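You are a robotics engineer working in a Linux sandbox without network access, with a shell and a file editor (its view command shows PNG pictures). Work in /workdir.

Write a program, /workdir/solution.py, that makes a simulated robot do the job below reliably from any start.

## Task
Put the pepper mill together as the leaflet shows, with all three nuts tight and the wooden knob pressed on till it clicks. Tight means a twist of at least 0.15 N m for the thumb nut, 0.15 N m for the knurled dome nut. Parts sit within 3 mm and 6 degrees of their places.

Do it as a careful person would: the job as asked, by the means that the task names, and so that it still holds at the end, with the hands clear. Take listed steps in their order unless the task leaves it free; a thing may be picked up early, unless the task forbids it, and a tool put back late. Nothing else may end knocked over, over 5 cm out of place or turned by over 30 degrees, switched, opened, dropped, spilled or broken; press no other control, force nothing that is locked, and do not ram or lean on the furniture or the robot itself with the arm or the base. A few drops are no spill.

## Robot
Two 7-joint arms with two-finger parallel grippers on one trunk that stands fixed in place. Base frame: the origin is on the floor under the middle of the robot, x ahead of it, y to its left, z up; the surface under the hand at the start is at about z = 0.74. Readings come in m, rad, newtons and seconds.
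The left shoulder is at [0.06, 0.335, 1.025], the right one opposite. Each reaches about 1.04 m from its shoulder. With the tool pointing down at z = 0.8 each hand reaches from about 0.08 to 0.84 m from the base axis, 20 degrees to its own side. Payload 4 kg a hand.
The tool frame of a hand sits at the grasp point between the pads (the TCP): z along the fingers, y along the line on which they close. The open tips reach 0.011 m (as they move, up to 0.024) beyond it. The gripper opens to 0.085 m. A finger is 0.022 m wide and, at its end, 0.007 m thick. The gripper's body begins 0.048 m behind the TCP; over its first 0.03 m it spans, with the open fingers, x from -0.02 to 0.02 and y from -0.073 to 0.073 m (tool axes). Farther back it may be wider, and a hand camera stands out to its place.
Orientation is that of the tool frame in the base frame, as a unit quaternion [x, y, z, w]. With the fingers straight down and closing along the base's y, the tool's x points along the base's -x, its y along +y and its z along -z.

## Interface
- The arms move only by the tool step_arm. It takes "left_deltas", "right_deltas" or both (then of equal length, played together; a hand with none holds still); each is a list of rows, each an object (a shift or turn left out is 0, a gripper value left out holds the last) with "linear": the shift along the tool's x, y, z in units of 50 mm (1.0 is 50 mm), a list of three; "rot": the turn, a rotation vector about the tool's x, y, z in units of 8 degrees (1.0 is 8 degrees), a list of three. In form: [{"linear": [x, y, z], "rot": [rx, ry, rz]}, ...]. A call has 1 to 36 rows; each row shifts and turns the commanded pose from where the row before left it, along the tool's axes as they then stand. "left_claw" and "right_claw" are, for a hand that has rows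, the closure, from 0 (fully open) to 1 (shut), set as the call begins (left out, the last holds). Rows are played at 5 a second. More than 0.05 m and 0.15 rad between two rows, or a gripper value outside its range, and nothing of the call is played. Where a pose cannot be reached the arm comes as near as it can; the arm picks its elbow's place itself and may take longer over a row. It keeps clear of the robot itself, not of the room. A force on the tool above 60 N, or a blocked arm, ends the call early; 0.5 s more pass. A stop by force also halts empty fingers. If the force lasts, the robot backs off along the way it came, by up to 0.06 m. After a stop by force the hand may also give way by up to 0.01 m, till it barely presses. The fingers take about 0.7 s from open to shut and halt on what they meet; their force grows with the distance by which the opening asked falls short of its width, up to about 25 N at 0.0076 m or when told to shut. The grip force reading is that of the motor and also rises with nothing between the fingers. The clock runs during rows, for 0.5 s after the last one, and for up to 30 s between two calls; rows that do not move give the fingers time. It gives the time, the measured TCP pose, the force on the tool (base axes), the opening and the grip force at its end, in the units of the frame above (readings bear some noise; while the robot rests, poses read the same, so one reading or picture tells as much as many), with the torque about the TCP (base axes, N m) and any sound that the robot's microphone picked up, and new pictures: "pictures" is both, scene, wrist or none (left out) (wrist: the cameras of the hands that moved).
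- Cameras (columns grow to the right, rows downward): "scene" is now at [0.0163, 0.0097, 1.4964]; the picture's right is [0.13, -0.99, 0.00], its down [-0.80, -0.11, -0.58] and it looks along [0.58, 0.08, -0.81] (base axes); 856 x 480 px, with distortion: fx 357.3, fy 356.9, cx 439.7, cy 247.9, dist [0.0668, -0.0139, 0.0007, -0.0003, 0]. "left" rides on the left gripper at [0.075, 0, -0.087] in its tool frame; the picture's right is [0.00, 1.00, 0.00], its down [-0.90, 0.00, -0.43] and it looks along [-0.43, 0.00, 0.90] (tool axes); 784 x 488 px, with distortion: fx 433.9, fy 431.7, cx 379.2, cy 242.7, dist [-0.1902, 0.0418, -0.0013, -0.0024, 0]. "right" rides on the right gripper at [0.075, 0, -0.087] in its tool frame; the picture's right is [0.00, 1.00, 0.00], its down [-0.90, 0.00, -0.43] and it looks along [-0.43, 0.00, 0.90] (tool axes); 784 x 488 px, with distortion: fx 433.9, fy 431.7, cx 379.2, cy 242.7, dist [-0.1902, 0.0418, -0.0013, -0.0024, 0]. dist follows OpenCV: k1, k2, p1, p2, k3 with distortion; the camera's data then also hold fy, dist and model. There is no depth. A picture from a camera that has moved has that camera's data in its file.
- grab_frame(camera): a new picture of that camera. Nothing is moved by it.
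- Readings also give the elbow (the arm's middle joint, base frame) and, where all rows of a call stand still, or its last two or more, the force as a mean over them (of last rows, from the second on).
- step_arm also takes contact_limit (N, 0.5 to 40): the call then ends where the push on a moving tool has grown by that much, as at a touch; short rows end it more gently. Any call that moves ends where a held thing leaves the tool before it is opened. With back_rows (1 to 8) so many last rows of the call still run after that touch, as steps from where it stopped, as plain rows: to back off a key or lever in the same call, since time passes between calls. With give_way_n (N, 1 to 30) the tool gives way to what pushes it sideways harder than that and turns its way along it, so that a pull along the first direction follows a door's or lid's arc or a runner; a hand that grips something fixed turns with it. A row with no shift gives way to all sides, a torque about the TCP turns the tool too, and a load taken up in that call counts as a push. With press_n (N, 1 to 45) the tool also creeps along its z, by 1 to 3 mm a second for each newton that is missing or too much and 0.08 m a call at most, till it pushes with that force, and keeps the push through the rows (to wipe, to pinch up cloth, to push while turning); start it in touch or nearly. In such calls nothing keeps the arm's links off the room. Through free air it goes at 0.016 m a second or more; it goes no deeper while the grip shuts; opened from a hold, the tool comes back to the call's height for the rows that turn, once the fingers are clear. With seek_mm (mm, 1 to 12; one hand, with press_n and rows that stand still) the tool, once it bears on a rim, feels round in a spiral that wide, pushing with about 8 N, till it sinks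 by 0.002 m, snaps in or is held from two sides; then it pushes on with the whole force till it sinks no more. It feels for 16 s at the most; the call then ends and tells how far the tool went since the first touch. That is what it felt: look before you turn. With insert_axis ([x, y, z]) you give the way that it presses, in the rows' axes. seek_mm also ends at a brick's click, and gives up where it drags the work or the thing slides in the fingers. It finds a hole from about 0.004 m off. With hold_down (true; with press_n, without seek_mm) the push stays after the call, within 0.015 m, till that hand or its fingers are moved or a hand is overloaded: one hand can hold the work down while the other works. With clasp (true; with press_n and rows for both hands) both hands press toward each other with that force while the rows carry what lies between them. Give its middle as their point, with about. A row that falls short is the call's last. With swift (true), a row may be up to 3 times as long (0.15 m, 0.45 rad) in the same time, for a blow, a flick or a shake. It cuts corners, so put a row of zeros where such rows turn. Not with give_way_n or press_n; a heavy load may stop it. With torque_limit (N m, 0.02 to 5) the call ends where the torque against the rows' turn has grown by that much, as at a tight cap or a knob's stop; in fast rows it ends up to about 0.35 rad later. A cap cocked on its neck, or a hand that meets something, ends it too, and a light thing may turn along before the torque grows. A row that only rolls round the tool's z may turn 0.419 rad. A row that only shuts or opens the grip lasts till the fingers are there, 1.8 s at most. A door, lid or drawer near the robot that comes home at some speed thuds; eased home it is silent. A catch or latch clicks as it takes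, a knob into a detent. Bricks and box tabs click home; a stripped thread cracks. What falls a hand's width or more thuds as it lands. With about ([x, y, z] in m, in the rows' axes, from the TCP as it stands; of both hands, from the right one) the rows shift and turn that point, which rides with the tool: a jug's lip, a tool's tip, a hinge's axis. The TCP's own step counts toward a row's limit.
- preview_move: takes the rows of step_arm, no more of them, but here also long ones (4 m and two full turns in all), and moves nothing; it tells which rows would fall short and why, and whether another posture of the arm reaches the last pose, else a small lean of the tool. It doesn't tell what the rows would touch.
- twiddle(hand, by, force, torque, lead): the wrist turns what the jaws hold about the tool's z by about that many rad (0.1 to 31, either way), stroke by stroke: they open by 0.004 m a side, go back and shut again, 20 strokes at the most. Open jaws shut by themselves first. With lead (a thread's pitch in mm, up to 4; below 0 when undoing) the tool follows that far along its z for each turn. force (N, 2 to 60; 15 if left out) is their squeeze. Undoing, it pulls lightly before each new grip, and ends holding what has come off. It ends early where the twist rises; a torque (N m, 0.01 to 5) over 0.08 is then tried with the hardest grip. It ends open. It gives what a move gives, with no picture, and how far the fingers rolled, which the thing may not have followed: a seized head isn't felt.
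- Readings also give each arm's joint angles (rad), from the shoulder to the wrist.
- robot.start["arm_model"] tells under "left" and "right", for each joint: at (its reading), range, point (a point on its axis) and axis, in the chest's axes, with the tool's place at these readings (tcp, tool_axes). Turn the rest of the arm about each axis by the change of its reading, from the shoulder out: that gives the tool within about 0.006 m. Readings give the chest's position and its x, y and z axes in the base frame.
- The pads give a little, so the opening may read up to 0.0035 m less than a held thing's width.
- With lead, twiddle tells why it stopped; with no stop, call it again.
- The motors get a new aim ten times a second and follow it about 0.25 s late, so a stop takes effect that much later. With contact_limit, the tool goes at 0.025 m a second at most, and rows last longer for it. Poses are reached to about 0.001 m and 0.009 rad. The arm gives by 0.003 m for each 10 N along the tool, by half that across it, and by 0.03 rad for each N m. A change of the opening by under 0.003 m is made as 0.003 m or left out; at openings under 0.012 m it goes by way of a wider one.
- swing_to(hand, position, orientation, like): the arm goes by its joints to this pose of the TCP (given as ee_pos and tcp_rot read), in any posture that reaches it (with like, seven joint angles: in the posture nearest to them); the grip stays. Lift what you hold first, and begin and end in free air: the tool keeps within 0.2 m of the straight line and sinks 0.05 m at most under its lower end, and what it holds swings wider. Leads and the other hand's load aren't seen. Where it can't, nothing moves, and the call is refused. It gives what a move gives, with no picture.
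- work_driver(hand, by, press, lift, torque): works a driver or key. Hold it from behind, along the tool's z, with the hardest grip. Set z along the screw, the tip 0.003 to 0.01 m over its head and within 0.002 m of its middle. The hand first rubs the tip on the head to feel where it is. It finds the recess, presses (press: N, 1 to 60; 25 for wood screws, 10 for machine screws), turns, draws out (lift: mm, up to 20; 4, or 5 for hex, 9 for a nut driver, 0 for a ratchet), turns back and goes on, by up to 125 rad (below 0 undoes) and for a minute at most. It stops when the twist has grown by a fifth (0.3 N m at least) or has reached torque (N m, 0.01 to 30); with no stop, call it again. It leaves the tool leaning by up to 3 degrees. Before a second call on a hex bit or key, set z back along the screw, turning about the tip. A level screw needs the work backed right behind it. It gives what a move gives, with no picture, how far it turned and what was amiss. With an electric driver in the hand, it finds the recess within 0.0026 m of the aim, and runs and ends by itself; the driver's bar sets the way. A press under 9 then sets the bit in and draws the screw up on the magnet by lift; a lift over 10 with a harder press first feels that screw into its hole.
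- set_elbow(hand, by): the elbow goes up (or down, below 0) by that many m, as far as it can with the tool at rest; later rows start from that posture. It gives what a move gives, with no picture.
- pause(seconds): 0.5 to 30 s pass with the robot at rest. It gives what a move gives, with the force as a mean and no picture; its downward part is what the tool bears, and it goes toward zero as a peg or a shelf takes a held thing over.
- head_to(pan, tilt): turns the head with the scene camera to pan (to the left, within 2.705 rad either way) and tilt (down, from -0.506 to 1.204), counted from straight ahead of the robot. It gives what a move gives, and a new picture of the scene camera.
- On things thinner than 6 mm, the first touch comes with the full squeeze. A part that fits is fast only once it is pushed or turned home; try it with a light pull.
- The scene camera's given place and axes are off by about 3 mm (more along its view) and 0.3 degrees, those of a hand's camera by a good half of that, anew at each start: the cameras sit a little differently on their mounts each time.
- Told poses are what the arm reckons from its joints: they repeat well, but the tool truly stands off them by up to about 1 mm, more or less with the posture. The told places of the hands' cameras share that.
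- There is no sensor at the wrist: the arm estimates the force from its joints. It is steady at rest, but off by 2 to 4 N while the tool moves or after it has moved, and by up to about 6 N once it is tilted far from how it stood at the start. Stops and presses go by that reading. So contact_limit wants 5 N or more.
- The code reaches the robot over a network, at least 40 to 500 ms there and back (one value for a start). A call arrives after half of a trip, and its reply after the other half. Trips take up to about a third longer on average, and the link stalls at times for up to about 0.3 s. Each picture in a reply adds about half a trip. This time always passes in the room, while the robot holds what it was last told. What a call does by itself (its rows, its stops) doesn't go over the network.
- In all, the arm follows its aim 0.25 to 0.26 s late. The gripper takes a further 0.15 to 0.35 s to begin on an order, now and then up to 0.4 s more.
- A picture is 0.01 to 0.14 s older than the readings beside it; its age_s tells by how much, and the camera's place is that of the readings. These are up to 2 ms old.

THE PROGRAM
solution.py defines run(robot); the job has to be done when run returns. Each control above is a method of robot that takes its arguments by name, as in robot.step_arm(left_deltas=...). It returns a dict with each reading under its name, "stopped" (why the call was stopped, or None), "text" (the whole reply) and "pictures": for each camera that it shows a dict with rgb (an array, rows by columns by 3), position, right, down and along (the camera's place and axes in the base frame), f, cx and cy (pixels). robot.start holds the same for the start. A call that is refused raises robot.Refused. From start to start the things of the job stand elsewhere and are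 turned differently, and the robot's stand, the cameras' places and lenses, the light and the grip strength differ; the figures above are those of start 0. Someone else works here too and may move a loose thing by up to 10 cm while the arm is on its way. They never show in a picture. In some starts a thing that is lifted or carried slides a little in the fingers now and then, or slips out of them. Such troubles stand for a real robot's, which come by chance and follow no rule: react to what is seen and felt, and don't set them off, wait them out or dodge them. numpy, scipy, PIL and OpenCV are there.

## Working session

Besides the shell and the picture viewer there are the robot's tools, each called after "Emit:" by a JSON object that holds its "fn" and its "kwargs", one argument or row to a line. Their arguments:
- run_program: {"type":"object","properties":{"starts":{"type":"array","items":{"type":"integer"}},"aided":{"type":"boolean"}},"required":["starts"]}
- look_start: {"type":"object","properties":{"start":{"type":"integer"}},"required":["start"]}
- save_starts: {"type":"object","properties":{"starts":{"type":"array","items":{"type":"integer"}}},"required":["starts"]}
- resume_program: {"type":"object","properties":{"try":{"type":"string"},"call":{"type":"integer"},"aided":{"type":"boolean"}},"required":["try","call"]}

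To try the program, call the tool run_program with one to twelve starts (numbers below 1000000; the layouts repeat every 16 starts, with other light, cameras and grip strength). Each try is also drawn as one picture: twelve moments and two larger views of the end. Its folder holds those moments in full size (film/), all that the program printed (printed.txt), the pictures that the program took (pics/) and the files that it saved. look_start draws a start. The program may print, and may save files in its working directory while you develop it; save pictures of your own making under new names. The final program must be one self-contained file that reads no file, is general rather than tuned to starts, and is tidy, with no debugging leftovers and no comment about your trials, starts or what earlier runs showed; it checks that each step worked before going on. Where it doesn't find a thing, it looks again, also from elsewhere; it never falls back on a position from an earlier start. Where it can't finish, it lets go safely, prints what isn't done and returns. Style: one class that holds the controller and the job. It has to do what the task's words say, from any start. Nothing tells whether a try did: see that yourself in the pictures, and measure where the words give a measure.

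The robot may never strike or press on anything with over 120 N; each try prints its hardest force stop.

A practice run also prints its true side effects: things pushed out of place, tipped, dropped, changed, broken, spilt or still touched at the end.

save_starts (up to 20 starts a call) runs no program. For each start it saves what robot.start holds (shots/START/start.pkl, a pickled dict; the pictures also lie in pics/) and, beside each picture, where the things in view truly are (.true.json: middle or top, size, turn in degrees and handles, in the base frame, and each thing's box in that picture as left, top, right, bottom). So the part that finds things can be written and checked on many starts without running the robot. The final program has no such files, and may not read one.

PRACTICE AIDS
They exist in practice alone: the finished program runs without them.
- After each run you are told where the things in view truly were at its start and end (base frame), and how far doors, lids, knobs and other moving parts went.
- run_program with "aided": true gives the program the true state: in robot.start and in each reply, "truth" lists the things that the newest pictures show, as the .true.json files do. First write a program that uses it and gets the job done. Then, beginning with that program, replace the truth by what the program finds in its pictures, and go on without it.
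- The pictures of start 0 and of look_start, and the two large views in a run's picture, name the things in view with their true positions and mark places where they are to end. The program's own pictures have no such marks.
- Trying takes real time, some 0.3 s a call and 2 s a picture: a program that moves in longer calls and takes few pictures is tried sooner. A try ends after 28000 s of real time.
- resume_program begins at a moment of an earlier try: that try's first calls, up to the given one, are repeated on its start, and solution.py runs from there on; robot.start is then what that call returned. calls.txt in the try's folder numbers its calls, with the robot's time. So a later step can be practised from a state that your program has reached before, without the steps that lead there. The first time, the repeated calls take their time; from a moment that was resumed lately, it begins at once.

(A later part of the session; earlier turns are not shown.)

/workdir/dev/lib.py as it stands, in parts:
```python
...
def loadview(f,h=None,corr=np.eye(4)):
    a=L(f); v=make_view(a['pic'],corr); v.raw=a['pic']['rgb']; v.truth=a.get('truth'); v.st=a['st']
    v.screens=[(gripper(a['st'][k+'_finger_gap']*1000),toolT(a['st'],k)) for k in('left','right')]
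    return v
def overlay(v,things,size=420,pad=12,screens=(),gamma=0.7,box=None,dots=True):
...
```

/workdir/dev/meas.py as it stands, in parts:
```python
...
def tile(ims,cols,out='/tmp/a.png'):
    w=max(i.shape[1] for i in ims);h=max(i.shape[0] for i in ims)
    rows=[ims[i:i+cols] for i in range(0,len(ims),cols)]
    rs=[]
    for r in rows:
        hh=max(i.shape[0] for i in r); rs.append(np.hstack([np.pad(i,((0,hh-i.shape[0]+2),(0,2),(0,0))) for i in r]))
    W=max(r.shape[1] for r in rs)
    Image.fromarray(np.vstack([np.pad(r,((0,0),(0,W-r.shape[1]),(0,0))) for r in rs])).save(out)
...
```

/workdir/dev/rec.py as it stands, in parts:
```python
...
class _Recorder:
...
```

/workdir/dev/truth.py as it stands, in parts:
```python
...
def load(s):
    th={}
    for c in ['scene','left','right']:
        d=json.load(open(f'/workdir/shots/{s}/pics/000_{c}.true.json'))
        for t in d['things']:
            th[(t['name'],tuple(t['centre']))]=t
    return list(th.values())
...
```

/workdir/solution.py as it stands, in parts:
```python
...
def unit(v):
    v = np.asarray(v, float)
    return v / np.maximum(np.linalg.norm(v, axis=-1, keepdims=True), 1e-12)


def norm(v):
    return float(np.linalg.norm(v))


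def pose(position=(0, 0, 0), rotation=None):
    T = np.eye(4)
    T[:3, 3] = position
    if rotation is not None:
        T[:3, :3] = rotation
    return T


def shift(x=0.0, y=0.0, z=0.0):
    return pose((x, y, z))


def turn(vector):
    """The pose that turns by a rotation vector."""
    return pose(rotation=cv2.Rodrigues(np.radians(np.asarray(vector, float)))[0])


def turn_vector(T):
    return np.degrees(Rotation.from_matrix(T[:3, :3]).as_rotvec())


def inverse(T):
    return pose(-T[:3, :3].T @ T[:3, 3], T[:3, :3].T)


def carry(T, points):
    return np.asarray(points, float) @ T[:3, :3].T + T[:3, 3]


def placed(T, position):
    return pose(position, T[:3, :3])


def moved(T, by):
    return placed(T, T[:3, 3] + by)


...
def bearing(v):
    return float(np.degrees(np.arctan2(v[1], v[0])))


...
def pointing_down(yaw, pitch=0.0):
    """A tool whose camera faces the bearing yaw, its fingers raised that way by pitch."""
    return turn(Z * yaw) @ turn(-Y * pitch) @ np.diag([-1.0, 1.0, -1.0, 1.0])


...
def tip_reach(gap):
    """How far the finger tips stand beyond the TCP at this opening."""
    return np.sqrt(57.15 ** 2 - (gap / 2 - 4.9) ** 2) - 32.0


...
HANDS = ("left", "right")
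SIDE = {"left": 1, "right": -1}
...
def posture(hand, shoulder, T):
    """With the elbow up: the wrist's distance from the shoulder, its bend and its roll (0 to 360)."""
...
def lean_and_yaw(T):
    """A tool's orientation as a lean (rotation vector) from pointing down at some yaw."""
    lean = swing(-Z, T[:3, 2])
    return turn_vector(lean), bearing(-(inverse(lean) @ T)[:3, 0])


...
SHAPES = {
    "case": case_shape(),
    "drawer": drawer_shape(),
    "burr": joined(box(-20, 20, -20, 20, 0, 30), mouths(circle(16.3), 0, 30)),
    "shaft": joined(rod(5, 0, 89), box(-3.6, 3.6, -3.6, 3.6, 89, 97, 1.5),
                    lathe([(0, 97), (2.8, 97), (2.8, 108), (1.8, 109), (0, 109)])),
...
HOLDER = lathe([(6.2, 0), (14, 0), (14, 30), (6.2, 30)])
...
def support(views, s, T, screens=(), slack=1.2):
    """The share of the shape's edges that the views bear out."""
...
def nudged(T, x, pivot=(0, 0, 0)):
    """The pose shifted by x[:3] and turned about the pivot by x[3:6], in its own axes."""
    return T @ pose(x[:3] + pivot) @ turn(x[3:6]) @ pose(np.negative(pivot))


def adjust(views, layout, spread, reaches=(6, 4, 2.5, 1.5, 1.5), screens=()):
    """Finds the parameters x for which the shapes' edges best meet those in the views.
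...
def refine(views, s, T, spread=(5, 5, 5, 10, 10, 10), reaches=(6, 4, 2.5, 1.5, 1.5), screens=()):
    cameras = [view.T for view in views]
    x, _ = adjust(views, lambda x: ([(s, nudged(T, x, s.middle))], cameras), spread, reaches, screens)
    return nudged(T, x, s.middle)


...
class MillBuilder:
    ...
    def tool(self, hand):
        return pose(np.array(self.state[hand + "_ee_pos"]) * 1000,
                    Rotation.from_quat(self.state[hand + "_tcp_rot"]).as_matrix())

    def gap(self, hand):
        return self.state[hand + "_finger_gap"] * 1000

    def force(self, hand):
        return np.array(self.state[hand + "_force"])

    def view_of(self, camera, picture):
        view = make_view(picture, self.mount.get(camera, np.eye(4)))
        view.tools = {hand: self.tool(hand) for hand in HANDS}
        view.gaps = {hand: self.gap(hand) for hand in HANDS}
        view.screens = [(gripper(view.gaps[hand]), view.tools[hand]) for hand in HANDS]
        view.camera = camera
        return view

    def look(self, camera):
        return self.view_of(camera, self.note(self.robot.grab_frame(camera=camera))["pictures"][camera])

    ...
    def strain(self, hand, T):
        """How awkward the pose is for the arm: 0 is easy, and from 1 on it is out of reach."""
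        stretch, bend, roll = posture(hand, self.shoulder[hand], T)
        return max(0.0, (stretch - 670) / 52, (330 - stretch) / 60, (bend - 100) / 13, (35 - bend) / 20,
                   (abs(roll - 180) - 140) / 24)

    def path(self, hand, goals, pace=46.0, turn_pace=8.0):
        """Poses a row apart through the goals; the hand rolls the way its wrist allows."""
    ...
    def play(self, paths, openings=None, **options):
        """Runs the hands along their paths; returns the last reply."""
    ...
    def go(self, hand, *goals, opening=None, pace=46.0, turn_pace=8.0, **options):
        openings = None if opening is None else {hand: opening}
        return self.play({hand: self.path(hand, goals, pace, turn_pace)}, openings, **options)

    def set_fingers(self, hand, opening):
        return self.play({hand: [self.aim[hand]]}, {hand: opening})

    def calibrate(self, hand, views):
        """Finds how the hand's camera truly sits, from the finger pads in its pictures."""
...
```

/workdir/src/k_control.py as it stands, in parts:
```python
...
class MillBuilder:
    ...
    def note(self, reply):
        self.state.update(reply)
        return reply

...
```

```bash
cd /workdir; cat > dev/build.sh <<'E'
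#!/bin/bash
# usage: build.sh tail.py [checkpoint.pkl] -> dev solution with recorder
cd /workdir; cat src/[a-y]_*.py dev/rec.py > solution.py
if [ -n "$2" ]; then echo "_CK=_pickle.loads(__import__('base64').b64decode('$(base64 -w0 $2)'))" >> solution.py; else echo "_CK=None" >> solution.py; fi
cat dev/$1 >> solution.py; python3 -c "import ast;ast.parse(open('solution.py').read())"; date
E
cat > dev/explore.py <<'E'
NAMES={'pepper mill case':'case','mill drawer':'drawer','square outer burr':'burr','mill shaft':'shaft','cone burr':'cone','copper hopper':'hopper','mill bridge':'bridge','brass bush':'bush','steel collar':'collar','mill crank':'crank','thumb nut':'nut','knurled dome nut':'dome','wooden crank knob':'knob'}
MID={'case':(0,5,67.5),'drawer':(0,44.5,17),'burr':(0,0,15),'shaft':(0,0,54.5),'cone':(0,0,21),'hopper':(0,0,20),'bridge':(0,0,4),'bush':(0,0,8.5),'collar':(0,0,4),'crank':(37.5,0,13),'nut':(0,0,7),'dome':(0,0,9.5),'knob':(0,0,17)}
def tpose(t):
    k=NAMES[t['name']]; return pose(np.array(t['centre'])*1000)@turn(Z*t['yaw'])@pose(-np.array(MID[k],float))
CAMERA=np.array([75.,0,-87]); SIGHT=unit([-0.43,0,0.903])
def eye_pose(target,distance,yaw,tilt):
    R=pointing_down(yaw,tilt-25.5); return placed(R,np.array(target)-R[:3,:3]@(CAMERA+distance*SIGHT))
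np.set_printoptions(precision=1,suppress=True,linewidth=200)
# width, tips, lean
GR={'burr':(40,(0,0,17)),'shaft':(10,(0,0,62)),'cone':(18,(0,0,29)),'bridge':(24,(0,0,-3)),'nut':(24.5,(0,0,2)),'bush':(22.4,(0,0,8.5)),'collar':(33,(0,0,1.2)),'crank':(21,(12,0,1)),'dome':(25,(0,0,2)),'knob':(30,(0,0,14)),'hopper':(2,(0,-34.6,23)),'drawer':(6,(-21,3,16))}
SEAT={'drawer':shift(0,-60,6.5),'burr':shift(z=54),'shaft':shift(z=50.5),'cone':shift(z=58),'hopper':shift(z=74),'bridge':shift(z=114),'nut1':shift(51,0,122),'nut2':shift(-51,0,122),'bush':shift(z=114.5),'collar':shift(z=131.5),'crank':shift(z=139.5),'dome':shift(z=147.5),'knob':shift(78,0,147.5)}
OTHER={'left':'right','right':'left'}
def kind(n): return n.rstrip('12')
def hold(k,h):
    w,tip=GR[k]; R=pointing_down(180*(h=='left'))
    if k=='hopper': R=turn(X*20.5)@R
    return placed(R,np.array(tip)-tip_reach(w)*R[:3,2])
class Dev(MillBuilder):
    KEEP=('mount','P','done','inhand')
    def setup(s): s.P={}; s.done=[]; s.inhand=None
    def say(s,*a): print('   #',*a,file=s.robot.log,flush=True)
    def ck(s,tag):
        _pickle.dump({k:getattr(s,k) for k in s.KEEP},open(f'ck_{tag}_{s.robot.n}.pkl','wb')); s.say('CHECKPOINT',tag,s.robot.n)
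    def tr(s,tag=''):
        for t in s.state.get('truth') or []:
            if t['name'] in NAMES and norm(np.array(t['centre'][:2])*1000-s.P['case'][:2,3])<130: s.say('truth',tag,NAMES[t['name']],carry(inverse(s.P['case']),np.array(t['centre'])*1000),t['yaw'],t['tilt'],t['foot_top_z'])
    def best(s,h,cands,key=lambda c:c):
        r0=180-np.degrees(s.state[h+'_joint angles'][6])
        return min(cands,key=lambda c:(s.strain(h,key(c))>1)*100+s.strain(h,key(c))+abs(posture(h,s.shoulder[h],key(c))[2]-r0)/200)
    def route(s,h,T,z=985):
        a=s.aim[h]; return s.path(h,[placed(a,(*a[:2,3],max(a[2,3],z))),placed(T,(*T[:2,3],max(T[2,3],z))),T])
    def rest(s,h): return placed(pointing_down(70*SIDE[h]),(430,400*SIDE[h],1050))
    def watch(s,h,z,x=0):
        C=s.P['case']; return eye_pose(carry(C,(x,0,z)),250,bearing(C[:3,0])+(200 if h=='left' else -20),-68)
    def settle(s,h,T,n=3):
        for i in range(n):
            e=T@inverse(s.tool(h)); d=T[:3,3]-s.tool(h)[:3,3]
            s.say('settle',d,turn_vector(e))
            if norm(d[:2])<0.3: break
            s.go(h,moved(placed(e@s.aim[h],s.aim[h][:3,3]),d))
    def survey(s):
        for t in s.robot.start['truth']:
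            k=NAMES.get(t['name'])
            if k: s.P[k if k!='nut' else 'nut2' if 'nut1' in s.P else 'nut1']=tpose(t)
        vs={h:[s.view_of(h,s.robot.start['pictures'][h])] for h in HANDS}
        s.play({h:s.path(h,[eye_pose(s.P['case'][:3,3]+(0,0,60),330,bearing(s.P['case'][:3,0])+(200 if h=='left' else -20),-45)]) for h in HANDS})
        for h in HANDS: vs[h].append(s.look(h)); s.say(h,s.calibrate(h,vs[h]),s.mount[h][:3,3])
        s.P['case']=refine([vs[h][1] for h in HANDS],SHAPES['case'],s.P['case'],(4,4,1,.1,.1,2))
    def pick(s,h,n):
        k=kind(n); S=SHAPES[k]; w=GR[k][0]; T=s.P[n]; G=hold(k,h); o=OTHER[h]
        syms={'drawer':[0],'crank':[0],'bridge':[0,180],'burr':[0,90,180,270],'shaft':[0,90,180,270]}.get(k,range(0,360,15))
        T=s.best(h,[T@turn(Z*a) for a in syms],lambda T:T@G)
        g=T@G; mid=carry(T,S.middle); yaw=lean_and_yaw(g)[1]
        top=eye_pose(mid,200 if k not in('drawer','shaft') else 240,yaw,0)
        s.play({h:s.route(h,top),o:s.route(o,s.rest(o))},{h:85}); vs=[s.look(h)]
        s.go(h,moved(g,Z*70)); vs.append(s.look(h))
        if k=='shaft': vs=vs[1:]
        scr=[(HOLDER,T)] if k=='shaft' else []
        T1=refine(vs,S,T,(3,3,1,.3,.3,3 if len(syms)<5 and k!='shaft' else .01),screens=scr); s.say('fit',n,T1[:3,3]-T[:3,3],support(vs,S,T1,scr))
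        T=T1; g=T@G
        s.go(h,moved(g,Z*20-g[:3,2]*8),opening=w+16); s.settle(h,moved(g,Z*20-g[:3,2]*8),1)
        s.go(h,moved(s.aim[h],-Z*20+g[:3,2]*8),contact_limit=8,pace=5)
        s.look(h)
        s.set_fingers(h,0); s.inhand=inverse(s.tool(h))@T; s.say('gripped',s.gap(h),s.inhand[:3,3],inverse(G)[:3,3])
        s.inhand[:3,3]-=Y*carry(s.inhand,GR[k][1])[1]
        s.go(h,moved(s.aim[h],Z*45),pace=15)
    def gauge(s,h,n):
        S=SHAPES[kind(n)]; vs=[s.look(h),s.look(OTHER[h])]; C=s.P['case']; tool=s.tool(h)
        rel={m:inverse(C)@s.P[m] for m in s.done if m in('shaft','hopper','bridge','nut1','nut2','collar','crank','burr')}
        mid=carry(C,(0,0,100))
        def layout(x):
            M=nudged(C,x[:6]); th=[(SHAPES['case'],M),(S,tool@nudged(s.inhand,x[6:12],S.middle))]
            for m,T in rel.items(): th.append((SHAPES[kind(m)],M@(nudged(T,np.r_[0,0,x[18:22]]) if m=='shaft' else T)))
            return th,[vs[0].T,nudged(pose(),x[12:18],mid)@vs[1].T]
        rnd=kind(n) not in('drawer','crank','bridge','burr')
        x,e=adjust(vs,layout,[3,3,1,.2,.2,2, 2,2,2,3,3,.01 if rnd else 2, 2,2,2,.3,.3,.3, 1,1,1,.1],(8,6,4,2.5,1.5,1.5))
        th,cams=layout(x); s.say('gauge',x[:6],x[6:12],x[12:18],x[18:])
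        s.P['case']=th[0][1]; s.inhand=inverse(tool)@th[1][1]
        for (m,_),(_,T) in zip(rel.items(),th[2:]): s.P[m]=T
        _pickle.dump({'th':[(k,T) for k,(_,T) in zip(['case',kind(n)]+[kind(m) for m in rel],th)],'cams':cams},open(f'g{s.robot.n:03d}.pkl','wb'))
    def goal(s,n,dz,xy=(0,0)):
        T=s.P['case']@shift(*xy,dz)@SEAT[n]
        return T@inverse(s.inhand)
    def height(s,h,n): return (inverse(s.P['case'])@s.tool(h)@s.inhand)[:3,3]
    def hover(s,h,n,top):
        o=OTHER[h]; dz=top+14-SEAT[n][2,3]
        s.play({h:s.route(h,s.goal(n,dz),1000),o:s.route(o,s.watch(o,top,SEAT[n][0,3]),1000)})
        s.gauge(h,n)
        xy=(0,0)
        if 'shaft' in s.done and n in('cone','bush','collar','crank','dome'): xy=carry(inverse(s.P['case'])@s.P['shaft'],(0,0,100))[:2]; s.say('shaft tip',xy)
        s.go(h,s.goal(n,dz-11,xy),pace=6); s.settle(h,s.goal(n,dz-11,xy))
    def down(s,h,n,z,pace=2,limit=6):
        r=s.go(h,moved(s.aim[h],Z*(z-s.height(h,n)[2])),pace=pace,contact_limit=limit); s.say('down',n,z,'->',s.height(h,n),s.force(h),r['stopped']); return r['stopped']
    def release(s,h,n):
        s.look(OTHER[h]); s.set_fingers(h,GR[kind(n)][0]+12); s.go(h,s.aim[h]@shift(z=-25),moved(s.aim[h]@shift(z=-25),Z*50),pace=15)
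        s.P[n]=s.P['case']@SEAT[n]; s.done.append(n); s.look(h); s.look(OTHER[h]); s.tr(n)
    def drawer(s):
        h='left'; s.pick(h,'drawer'); T=lambda y,z=2:s.goal('drawer',z,(0,y))
        s.play({h:s.route(h,T(-125),930),'right':s.route('right',s.watch('right',30)@shift(z=-30))})
        s.gauge(h,'drawer'); s.go(h,T(-112)); s.settle(h,T(-112))
        s.go(h,moved(s.aim[h],s.P['case'][:3,1]*70),pace=5,contact_limit=7); s.say(s.height(h,'drawer')); s.look('right')
        s.set_fingers(h,18); s.go(h,moved(s.aim[h],Z*45))
        C=s.P['case']; P=lambda y,z:C@placed(pointing_down(-90),(0,y,z))
        s.go(h,P(-150,90),P(-150,35),opening=0)
        s.go(h,P(-60-18-11+1,35),pace=5,contact_limit=8); s.say(carry(inverse(C),s.tool(h)[:3,3]),s.force(h))
        s.go(h,P(-110,40),P(-120,150)); s.P['drawer']=C@SEAT['drawer']; s.done.append('drawer'); s.look(h); s.look('right'); s.tr('drawer')
    def simple(s,h,n,top,ends):
        s.pick(h,n); s.ck('held'+n); s.hover(h,n,top); s.ck('over'+n)
        for z,pace in ends:
            if s.down(h,n,z,pace): break
        s.release(h,n)
    def main(s):
        if not s.P: s.survey()
        for n,f in [('drawer',s.drawer),('burr',lambda:s.simple('left','burr',74,[(68,1.5),(58,4)])),
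                    ('shaft',lambda:s.simple('left','shaft',84,[(66,4),(40,1.5)])),
                    ('cone',lambda:s.simple('left','cone',160,[(135,2),(66,5)])),
                    ('hopper',lambda:s.simple('left','hopper',160,[(88,5),(70,1.5)])),
                    ('bridge',lambda:s.simple('right','bridge',160,[(138,5),(110,1.5)]))]:
            if n not in s.done: s.ck(n); f()
        s.ck('end')
def run(robot):
    r=_Recorder(robot); d=Dev(r)
    if _CK: vars(d).update(_CK)
    d.main(); print('wall',_time.time()-r.t0)
E
dev/build.sh explore.py
```

```text
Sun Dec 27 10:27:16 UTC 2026
```

Emit:
{"fn": "run_program", "kwargs": {
  "starts": [0],
  "aided": true
}}

```text
start 0: the program ran to its end; ended at 243 s after 148 calls; force stops 0; side effects: none; picture: runs/006_start0/film.png
truly, at the start (base frame, m): pepper mill case middle [0.556, 0.093, 0.807], turned -82.0 degrees; mill drawer middle [0.49, 0.434, 0.765], turned 15.0 degrees; square outer burr middle [0.482, 0.286, 0.763], turned 20.0 degrees; mill shaft middle [0.648, 0.279, 0.803], turned -99.0 degrees; cone burr middle [0.702, 0.46, 0.769], turned 162.0 degrees; copper hopper middle [0.653, 0.38, 0.768], turned -99.0 degrees; mill bridge middle [0.687, -0.198, 0.76], turned -90.0 degrees; brass bush middle [0.539, -0.02, 0.748], turned 118.0 degrees; steel collar middle [0.575, -0.2, 0.752], turned -90.0 degrees; mill crank middle [0.635, -0.192, 0.769], turned -90.0 degrees; thumb nut middle [0.645, -0.086, 0.755], turned -44.0 degrees; thumb nut middle [0.587, -0.144, 0.755], turned 100.0 degrees; knurled dome nut middle [0.41, -0.046, 0.749], turned -45.0 degrees; wooden crank knob middle [0.696, 0.06, 0.757], turned -33.0 degrees; ribbed white board middle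 [0.595, -0.2, 0.75], turned -90.0 degrees
truly, at the end (base frame, m): pepper mill case middle [0.556, 0.092, 0.807], turned -82.0 degrees; mill drawer middle [0.538, 0.09, 0.765], turned -82.0 degrees; square outer burr middle [0.551, 0.091, 0.813], turned -82.0 degrees; mill shaft middle [0.551, 0.091, 0.845], turned -171.0 degrees; cone burr middle [0.551, 0.091, 0.825], turned 112.0 degrees; copper hopper middle [0.551, 0.093, 0.835], turned -142.0 degrees; mill bridge middle [0.552, 0.091, 0.859], turned -81.0 degrees; brass bush middle [0.539, -0.02, 0.748], turned 118.0 degrees; steel collar middle [0.575, -0.2, 0.752], turned -90.0 degrees; mill crank middle [0.635, -0.192, 0.769], turned -90.0 degrees; thumb nut middle [0.645, -0.086, 0.755], turned -44.0 degrees; thumb nut middle [0.587, -0.144, 0.755], turned 100.0 degrees; knurled dome nut middle [0.41, -0.046, 0.749], turned -45.0 degrees; wooden crank knob middle [0.696, 0.06, 0.757], turned -33.0 degrees; large white board middle [0.577, 0.381, 0.759], turned -99.0 degrees; mill leaflet middle [0.863, 0.078, 0.873], turned -88.0 degrees
truly, parts that move: white cake box right lid wing turns from 90 (shut) to 0 (open) degrees: 0 at the start, 0 to 0 on the way, 0 at the end
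wall 535.44371509552
```

View /workdir/runs/006_start0/film.png

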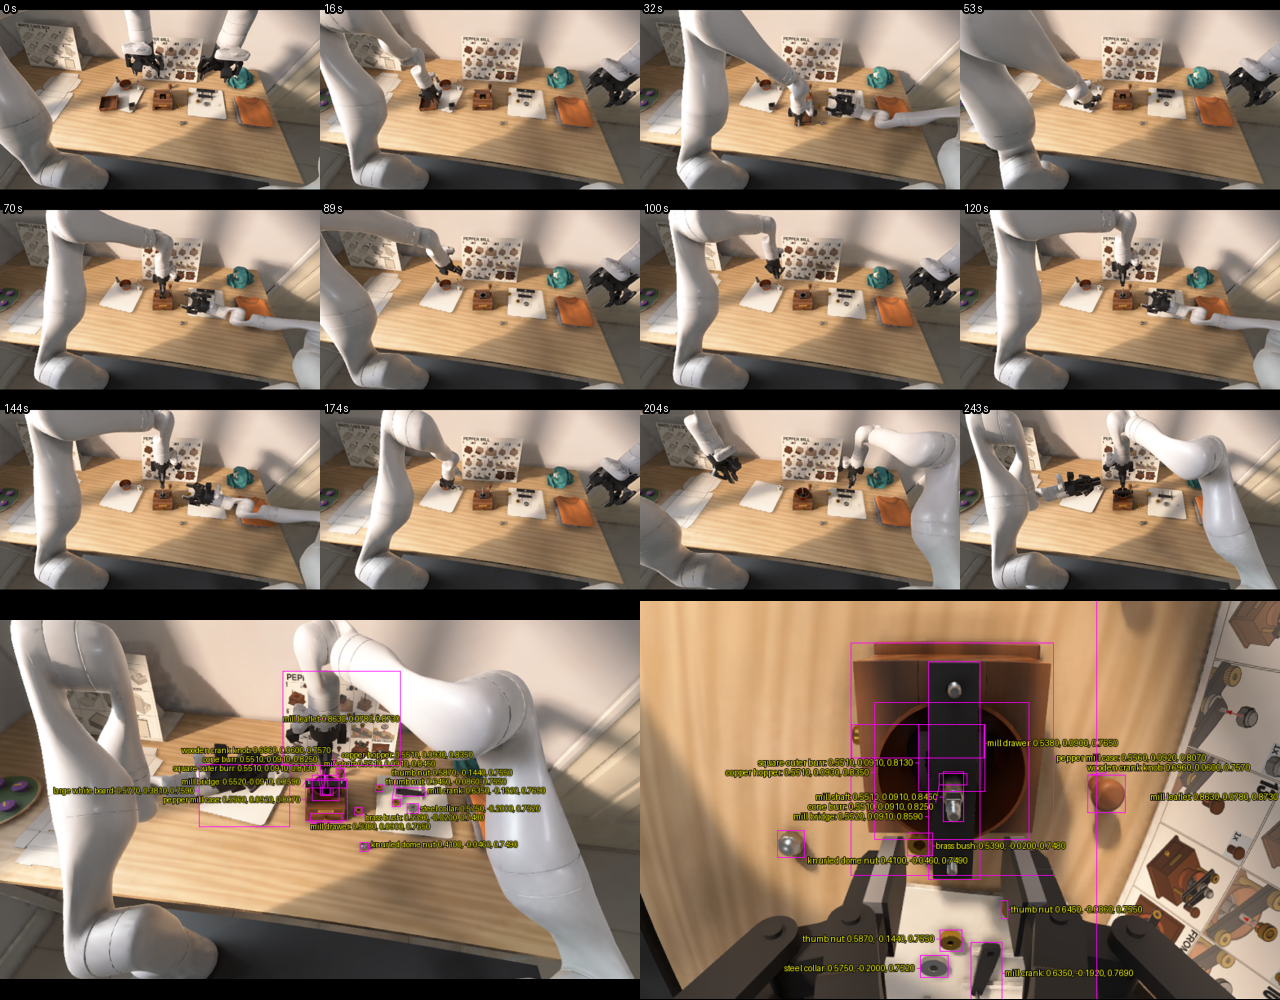

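```bash
cd /workdir/runs/006_start0; grep "#\|STOP" log.txt | grep -v "truth.*\(dome\|nut\|bush\|knob\)" | cut -c1-210; tail -3 calls.txt | cut -c1-200
```

```text
   # left 0.8332099980447025 [0.5 1.5 0.8]
   # right 0.8593588163110656 [-2.2 -0.9  2.6]
   # CHECKPOINT drawer 3
   # fit drawer [-1.2 -1.1  0.4] 0.6235080797846946
   # settle [-0.7  0.2  0.2] [-0.   0.1  0.3]
   # gripped 7.1000000000000005 [20.6  3.1 41.3] [21.   3.  41.1]
14 t=26.5 w=46 step_arm drawer<main {'left_deltas': 20, 'right_deltas': 20} l:[366.2, 85.6, 852.6] F[0.9, 1.0, -0.4] g6.9/24.6 q67=[0.721, 0.597] r:[514.7, -73.7, 827.7] F[-0.7, -0.2, -1.7] g85.3/0.1 q67=[0.764
   # gauge [ 1.2  1.2  0.3 -0.1 -0.1 -0.3] [ 0.9  0.1 -0.  -0.1 -0.8  0.6] [ 1.3 -2.2  0.1  0.2  0.1 -0.1] [0. 0. 0. 0.]
   # settle [-0.5  0.6 -1. ] [ 0.2 -0.1  0. ]
   # settle [-0.4 -0.7 -0.2] [ 0.2 -0.1  0. ]
   # settle [-0.3 -0.4  0.1] [-0.3  0.3  0. ]
   # [   0.1 -102.8    9. ]
   # [ -0.2 -86.9  36.3] [1.4 2.2 3.2]
   # truth drawer case [-0.8  5.4 66.4] -82.0 0 [0.74, 0.875]
   # truth drawer drawer [ -0.3 -12.9  24.3] -82.0 0 [0.748, 0.782]
   # CHECKPOINT burr 29
   # fit burr [-1.1 -0.5 -2. ] 0.7881928547998405
   # settle [-0.4 -0.7 -1.2] [-0.   0.   0.2]
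   # gripped 40.0 [-0.3 -0.5 40. ] [ 0.   0.  40.1]
   # CHECKPOINT heldburr 39
   # gauge [-0.6 -0.   0.3  0.   0.1  0.1] [ 0.  -0.5  1.   0.5 -1.5 -0.1] [ 1.1 -1.2 -0.1  0.2 -0.   0.1] [0. 0. 0. 0.]
   # settle [-0.7 -0.1 -1.3] [-0.  -0.1  0.2]
   # settle [0.6 0.  0.6] [-0.  -0.1  0.2]
   # settle [-0.9 -0.5 -0.5] [-0.  -0.1 -0.4]
   # CHECKPOINT overburr 46
   # down burr 68 -> [-0.3 -0.  68.7] [ 0.2  2.8 -0.2] None
   # down burr 58 -> [-0.8 -0.3 57.9] [-1.4  3.3  2.2] None
   # truth burr case [-0.3  5.4 66. ] -82.0 0 [0.74, 0.875]
   # truth burr drawer [  0.2 -12.8  24. ] -82.0 0 [0.748, 0.782]
   # truth burr burr [ 1.   0.2 72. ] -82.0 0 [0.798, 0.828]
   # CHECKPOINT shaft 53
   # fit shaft [-1.3 -0.  -0.3] 0.690629463946331
   # settle [ 0.3 -0.5 -1.3] [ 0.1  0.3 -0.1]
   # gripped 9.9 [-0.4  0.1 87.3] [ 0.   0.  87.1]
   # CHECKPOINT heldshaft 63
   # gauge [ 0.2 -0.1 -0.1  0.1 -0.3  0.1] [ 0.2 -0.6  0.7 -0.3 -1.1  0. ] [ 0.4 -1.4  0.3  0.  -0.3  0.1] [0. 0. 0. 0.]
   # settle [-0.1 -0.9 -0.9] [ 0.3 -0.  -0.1]
   # settle [-0.4  0.4  0.3] [-0.2 -0.1  0.3]
   # settle [-0.3  0.3  0.2] [-0.3  0.  -0.1]
   # CHECKPOINT overshaft 70
   # down shaft 66 -> [ 0.3 -0.3 65.5] [1.1 1.9 2. ] None
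72 t=116.3 w=253 step_arm down<simple<main {'left_deltas': 18, 'contact_limit': 6} l:[550.7, 91.7, 877.5] F[-0.4, 1.8, 3.3] g9.9/24.7 q67=[1.091, 0.721] STOP stopped in row 15 (left hand): the force on the tool
   # down shaft 40 -> [-0.1 -0.2 50. ] [-0.4  1.8  3.3] stopped in row 15 (left hand): the force on the tool changed by as much as was asked; the commanded pose now lies on the row's line, as far along as the t
   # truth shaft case [-0.2  5.6 66.1] -82.0 0 [0.74, 0.875]
   # truth shaft drawer [  0.1 -12.7  24.1] -82.0 0 [0.748, 0.782]
   # truth shaft burr [ 1.1  0.4 72.1] -82.0 0 [0.798, 0.828]
   # truth shaft shaft [  0.3   0.6 104.1] -171.0 0 [0.79, 0.899]
   # CHECKPOINT cone 77
   # fit cone [-1.2  0.1 -1.1] 0.726923391951324
   # settle [-0.6 -0.1  0.2] [ 0.3 -0.3  0.2]
   # gripped 17.6 [-0.9  0.3 53.6] [ 0.  0. 54.]
   # CHECKPOINT heldcone 87
   # gauge [ 0.1 -0.3 -0.9 -0.1 -0.1  0. ] [ 0.1 -0.2  0.1  0.   0.4 -0. ] [ 0.6 -1.1 -0.5  0.1 -0.2  0.2] [-0.3  0.1  0.1  0. ]
   # shaft tip [ 0.2 -0.1]
   # settle [ 0.1 -0.7  1. ] [-0.2  0.  -0.1]
   # settle [-0.1  0.4 -0.5] [0.2 0.1 0.4]
   # settle [-0.5  0.5 -0.4] [ 0.4 -0.3 -0.1]
   # CHECKPOINT overcone 94
   # down cone 135 -> [ -0.3   0.2 134.2] [0.4 1.3 0.8] None
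   # down cone 66 -> [-0.  -0.5 65.9] [1.1 0.  1.2] None
   # truth cone case [-0.2  5.8 67.1] -82.0 0 [0.74, 0.875]
   # truth cone drawer [ -0.  -12.4  25. ] -82.0 0 [0.748, 0.782]
   # truth cone burr [ 1.1  0.5 73. ] -82.0 0 [0.798, 0.828]
   # truth cone shaft [  0.3   0.6 105. ] -171.0 0 [0.79, 0.899]
   # truth cone cone [ 0.2  0.7 85. ] 112.0 0 [0.804, 0.846]
   # CHECKPOINT hopper 101
   # fit hopper [-0.9 -0.5  0.1] 0.574916741365701
   # settle [-0.5  1.5  0.8] [-0.  -0.1  0.2]
   # gripped 4.8 [ -0.9 -24.1  58.7] [ -0.  -24.4  58.7]
   # CHECKPOINT heldhopper 111
   # gauge [-0.  -0.3  1.2 -0.3  0.  -0.1] [ 2.  -2.1 -0.1 -0.6 -0.4 -0. ] [ 0.6 -1.5  1.   0.1 -0.  -0. ] [-0.2  0.1  0.  -0. ]
   # settle [-0.2  1.2  1.5] [0.1 0.  0.1]
   # settle [ 0.2  0.3 -0.9] [-0.   0.1  0.1]
   # settle [ 0.3 -0.7  0.8] [-0.   0.1  0.1]
   # CHECKPOINT overhopper 118
   # down hopper 88 -> [-0.7 -0.4 87.2] [-0.4  1.4  0.5] None
120 t=192.6 w=420 step_arm down<simple<main {'left_deltas': 12, 'contact_limit': 6} l:[508.7, 87.4, 861.7] F[-0.3, 1.5, 2.2] g4.8/22.2 q67=[0.508, 0.454] STOP stopped in row 12 (left hand): the force on the too
   # down hopper 70 -> [ 0.1 -0.6 74.1] [-0.3  1.5  2.2] stopped in row 12 (left hand): the force on the tool changed by as much as was asked; the commanded pose now lies on the row's line, as far along as the 
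   # truth hopper case [-0.2  5.8 65.8] -82.0 0 [0.74, 0.875]
   # truth hopper drawer [  0.  -12.2  23.7] -82.0 0 [0.748, 0.782]
   # truth hopper burr [ 1.1  0.5 71.8] -82.0 0 [0.798, 0.828]
   # truth hopper shaft [  0.3   0.5 103.8] -171.0 0 [0.79, 0.899]
   # truth hopper cone [ 0.2  0.6 83.8] 112.0 0 [0.804, 0.846]
   # truth hopper hopper [-0.7  0.7 93.8] -142.0 0 [0.815, 0.855]
   # CHECKPOINT bridge 125
   # fit bridge [-1.1  0.7 -0.5] 0.6955106984866942
   # settle [-0.1  0.3 -1.1] [ 0.3 -0.3 -0.2]
   # gripped 23.900000000000002 [ 0.5 -0.2 22. ] [ 0.   0.  21.7]
   # CHECKPOINT heldbridge 135
   # gauge [ 1.2 -0.2 -0.7  0.2 -0.1  0.1] [-0.4 -1.3 -0.2 -0.6 -0.2 -0.6] [-0.5  0.7  0.9  0.   0.1  0. ] [-0.  -0.2 -0.1  0. ]
   # settle [-0.2 -0.9  0.8] [ 0.3  0.  -0.1]
   # settle [0.  0.  0.7] [ 0.3  0.  -0.2]
   # CHECKPOINT overbridge 141
   # down bridge 138 -> [  0.3  -0.4 137.6] [-1.4 -0.1 -1.7] None
143 t=237.5 w=521 step_arm down<simple<main {'right_deltas': 19, 'contact_limit': 6} r:[551.3, 90.9, 876.5] F[-1.7, 0.5, -0.6] g23.9/24.8 q67=[1.307, 0.927] STOP stopped in row 19 (right hand): the force on the
   # down bridge 110 -> [  0.    0.  113.8] [-1.7  0.5 -0.6] stopped in row 19 (right hand): the force on the tool changed by as much as was asked; the commanded pose now lies on the row's line, as far along as
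   # truth bridge case [-0.2  6.1 66.6] -82.0 0 [0.74, 0.875]
   # truth bridge drawer [ -1.1 -11.9  24.5] -82.0 0 [0.748, 0.782]
   # truth bridge burr [ 0.1  1.  72.5] -82.0 0 [0.798, 0.828]
   # truth bridge shaft [  0.4   0.9 104.5] -171.0 0 [0.79, 0.899]
   # truth bridge cone [ 0.2  0.9 84.5] 112.0 0 [0.804, 0.846]
   # truth bridge hopper [-1.7  1.2 94.6] -142.0 0 [0.815, 0.855]
   # truth bridge bridge [  0.7   1.8 118.5] -81.0 0 [0.855, 0.863]
   # CHECKPOINT end 148
146 241.7 s step_arm
147 242.0 s grab_frame
148 242.6 s grab_frame
```

```bash
cd /workdir/dev; cat > gv.py <<'E'
from lib import *
def gv(d,n,size=640,dots=True,only=None):
    g=pickle.load(open(f'{d}/g{n:03d}.pkl','rb')); ims=[]
    for i,m in enumerate((n-1,n)):
        v=loadview(glob.glob(f'{d}/v{m:03d}?.pkl')[0]); v.T=g['cams'][i]
        ims.append(overlay(v,[(SHAPES[k],T) for k,T in g['th']],size,dots=dots))
    return ims
if __name__=='__main__':
    d='../runs/'+sys.argv[1]; ims=[]
    for n in sys.argv[2:]: ims+=gv(d,int(n))
    tile(ims,2)
E
ls ../runs/006_start0/g*; python3 gv.py 006_start0 90 138
```

```text
../runs/006_start0/g016.pkl
../runs/006_start0/g042.pkl
../runs/006_start0/g066.pkl
../runs/006_start0/g090.pkl
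../runs/006_start0/g114.pkl
../runs/006_start0/g139.pklTraceback (most recent call last):
  File "/workdir/dev/gv.py", line 10, in <module>
    for n in sys.argv[2:]: ims+=gv(d,int(n))
                                ~~^^^^^^^^^^
  File "/workdir/dev/gv.py", line 3, in gv
    g=pickle.load(open(f'{d}/g{n:03d}.pkl','rb')); ims=[]
                  ~~~~^^^^^^^^^^^^^^^^^^^^^^^^^^
FileNotFoundError: [Errno 2] No such file or directory: '../runs/006_start0/g138.pkl'
```

View /tmp/a.png

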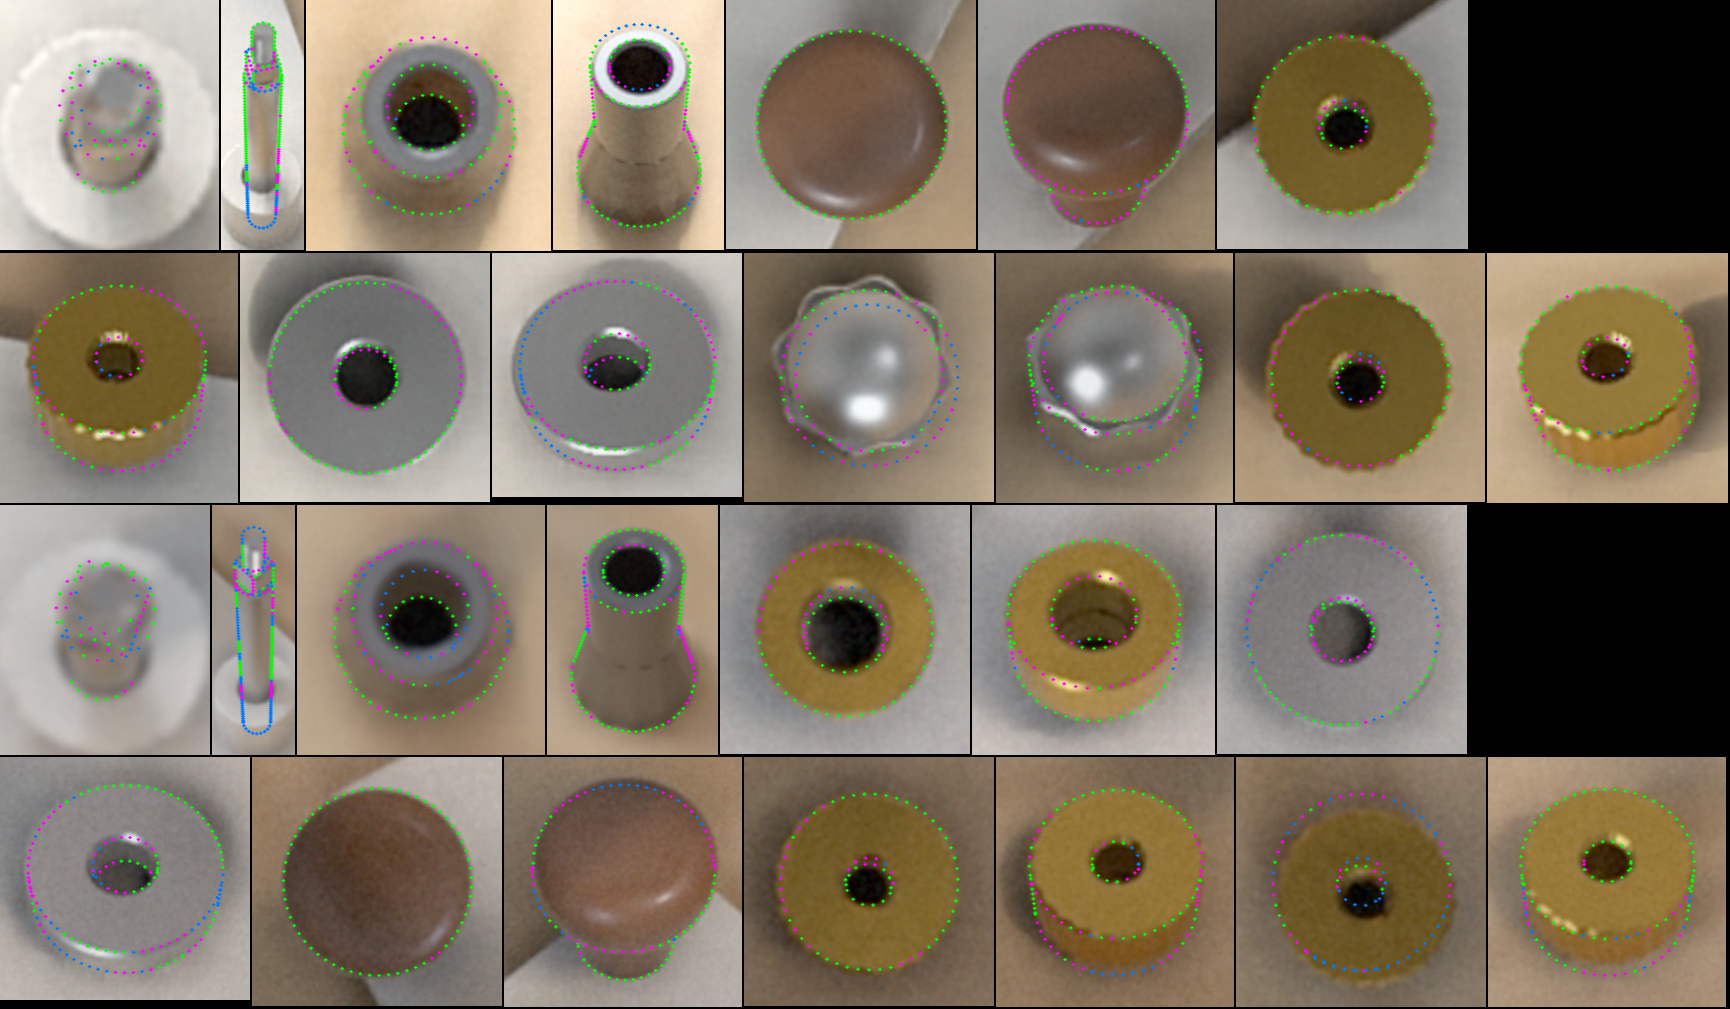

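```bash
cd /workdir/dev; python3 gv.py 006_start0 90 139
```

```text
(no output)
```

View /tmp/a.png

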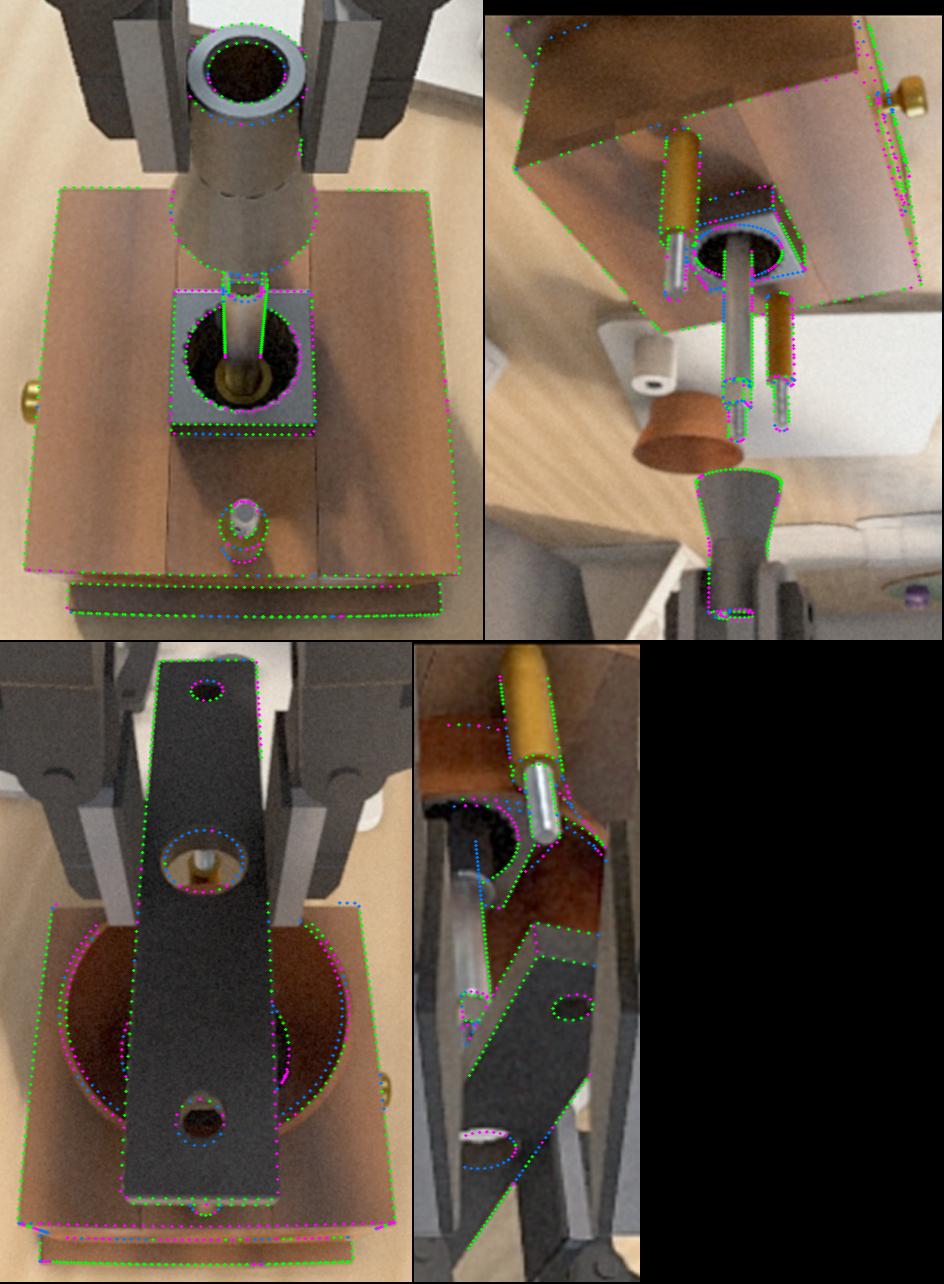

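```bash
cd /workdir; python3 - <<'E'
import re
s=open('dev/explore.py').read()
s=s.replace("s.watch(o,top,SEAT[n][0,3]),1000)})","s.watch(o,top,SEAT[n][0,3]),1000)},{o:85})")
s=s.replace("'burr':shift(z=54),'shaft':shift(z=50.5),'cone':shift(z=58)","'burr':shift(z=58),'shaft':shift(z=50),'cone':shift(z=64)")
s=s.replace("    def main(s):","""    def tw(s,h,**k):
        r=s.note(s.robot.twiddle(hand=h,**k)); s.aim[h]=s.tool(h); s.say('tw',carry(inverse(s.P['case']),s.tool(h)[:3,3]),lean_and_yaw(s.tool(h))); return r
    def nut(s,n):
        h='right'; o=OTHER[h]
        s.pick(h,n); s.ck('held'+n); s.hover(h,n,135); s.ck('over'+n)
        s.down(h,n,118,1.0); s.look(o); s.ck('on'+n)
        s.go(o,s.aim[o]@shift(z=-40))
        for i in range(2):
            s.tw(h,by=6.3,force=15,torque=0.25,lead=1.0); s.look(o); s.tr()
        for i in range(3):
            r=s.tw(h,by=31,force=15,torque=0.25,lead=1.0); s.look(o); s.tr()
        s.ck('tw'+n); s.release(h,n)
    def main(s):""")
s=s.replace("[(138,5),(110,1.5)]))]:","[(138,5),(110,1.5)])),\n                    ('nut1',lambda:s.nut('nut1'))]:")
open('dev/explore.py','w').write(s)
E
dev/build.sh explore.py runs/006_start0/ck_end_148.pkl
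```

```text
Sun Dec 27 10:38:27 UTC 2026
```

Emit:
{"fn": "resume_program", "kwargs": {
  "try": "006_start0",
  "call": 148,
  "aided": true
}}

```text
start 0: the program ran to its end; ended at 491 s after 37 calls; force stops 0; side effects: none; picture: runs/007_start0/film.png
truly, at the start (base frame, m): pepper mill case middle [0.556, 0.093, 0.807], turned -82.0 degrees; mill drawer middle [0.49, 0.434, 0.765], turned 15.0 degrees; square outer burr middle [0.482, 0.286, 0.763], turned 20.0 degrees; mill shaft middle [0.648, 0.279, 0.803], turned -99.0 degrees; cone burr middle [0.702, 0.46, 0.769], turned 162.0 degrees; copper hopper middle [0.653, 0.38, 0.768], turned -99.0 degrees; mill bridge middle [0.687, -0.198, 0.76], turned -90.0 degrees; brass bush middle [0.539, -0.02, 0.748], turned 118.0 degrees; steel collar middle [0.575, -0.2, 0.752], turned -90.0 degrees; mill crank middle [0.635, -0.192, 0.769], turned -90.0 degrees; thumb nut middle [0.645, -0.086, 0.755], turned -44.0 degrees; thumb nut middle [0.587, -0.144, 0.755], turned 100.0 degrees; knurled dome nut middle [0.41, -0.046, 0.749], turned -45.0 degrees; wooden crank knob middle [0.696, 0.06, 0.757], turned -33.0 degrees; ribbed white board middle [0.595, -0.2, 0.75], turned -90.0 degrees
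truly, at the end (base frame, m): pepper mill case middle [0.557, 0.091, 0.807], turned -81.0 degrees; mill drawer middle [0.538, 0.088, 0.765], turned -82.0 degrees; square outer burr middle [0.552, 0.09, 0.813], turned -81.0 degrees; mill shaft middle [0.552, 0.09, 0.845], turned -171.0 degrees; cone burr middle [0.551, 0.09, 0.825], turned 113.0 degrees; copper hopper middle [0.551, 0.091, 0.835], turned -142.0 degrees; mill bridge middle [0.552, 0.089, 0.859], turned -81.0 degrees; brass bush middle [0.539, -0.02, 0.748], turned 118.0 degrees; steel collar middle [0.575, -0.2, 0.752], turned -90.0 degrees; mill crank middle [0.635, -0.192, 0.769], turned -90.0 degrees; thumb nut middle [0.56, 0.041, 0.87], turned -68.0 degrees; thumb nut middle [0.587, -0.144, 0.755], turned 100.0 degrees; knurled dome nut middle [0.41, -0.046, 0.749], turned -45.0 degrees; wooden crank knob middle [0.696, 0.06, 0.757], turned -33.0 degrees; large white board middle [0.577, 0.381, 0.759], turned -99.0 degrees; ribbed white board middle [0.595, -0.2, 0.75], turned -90.0 degrees
truly, parts that move: white cake box right lid wing turns from 90 (shut) to 0 (open) degrees: 0 at the start, 0 to 0 on the way, 0 at the end
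wall 618.4364740848541
```

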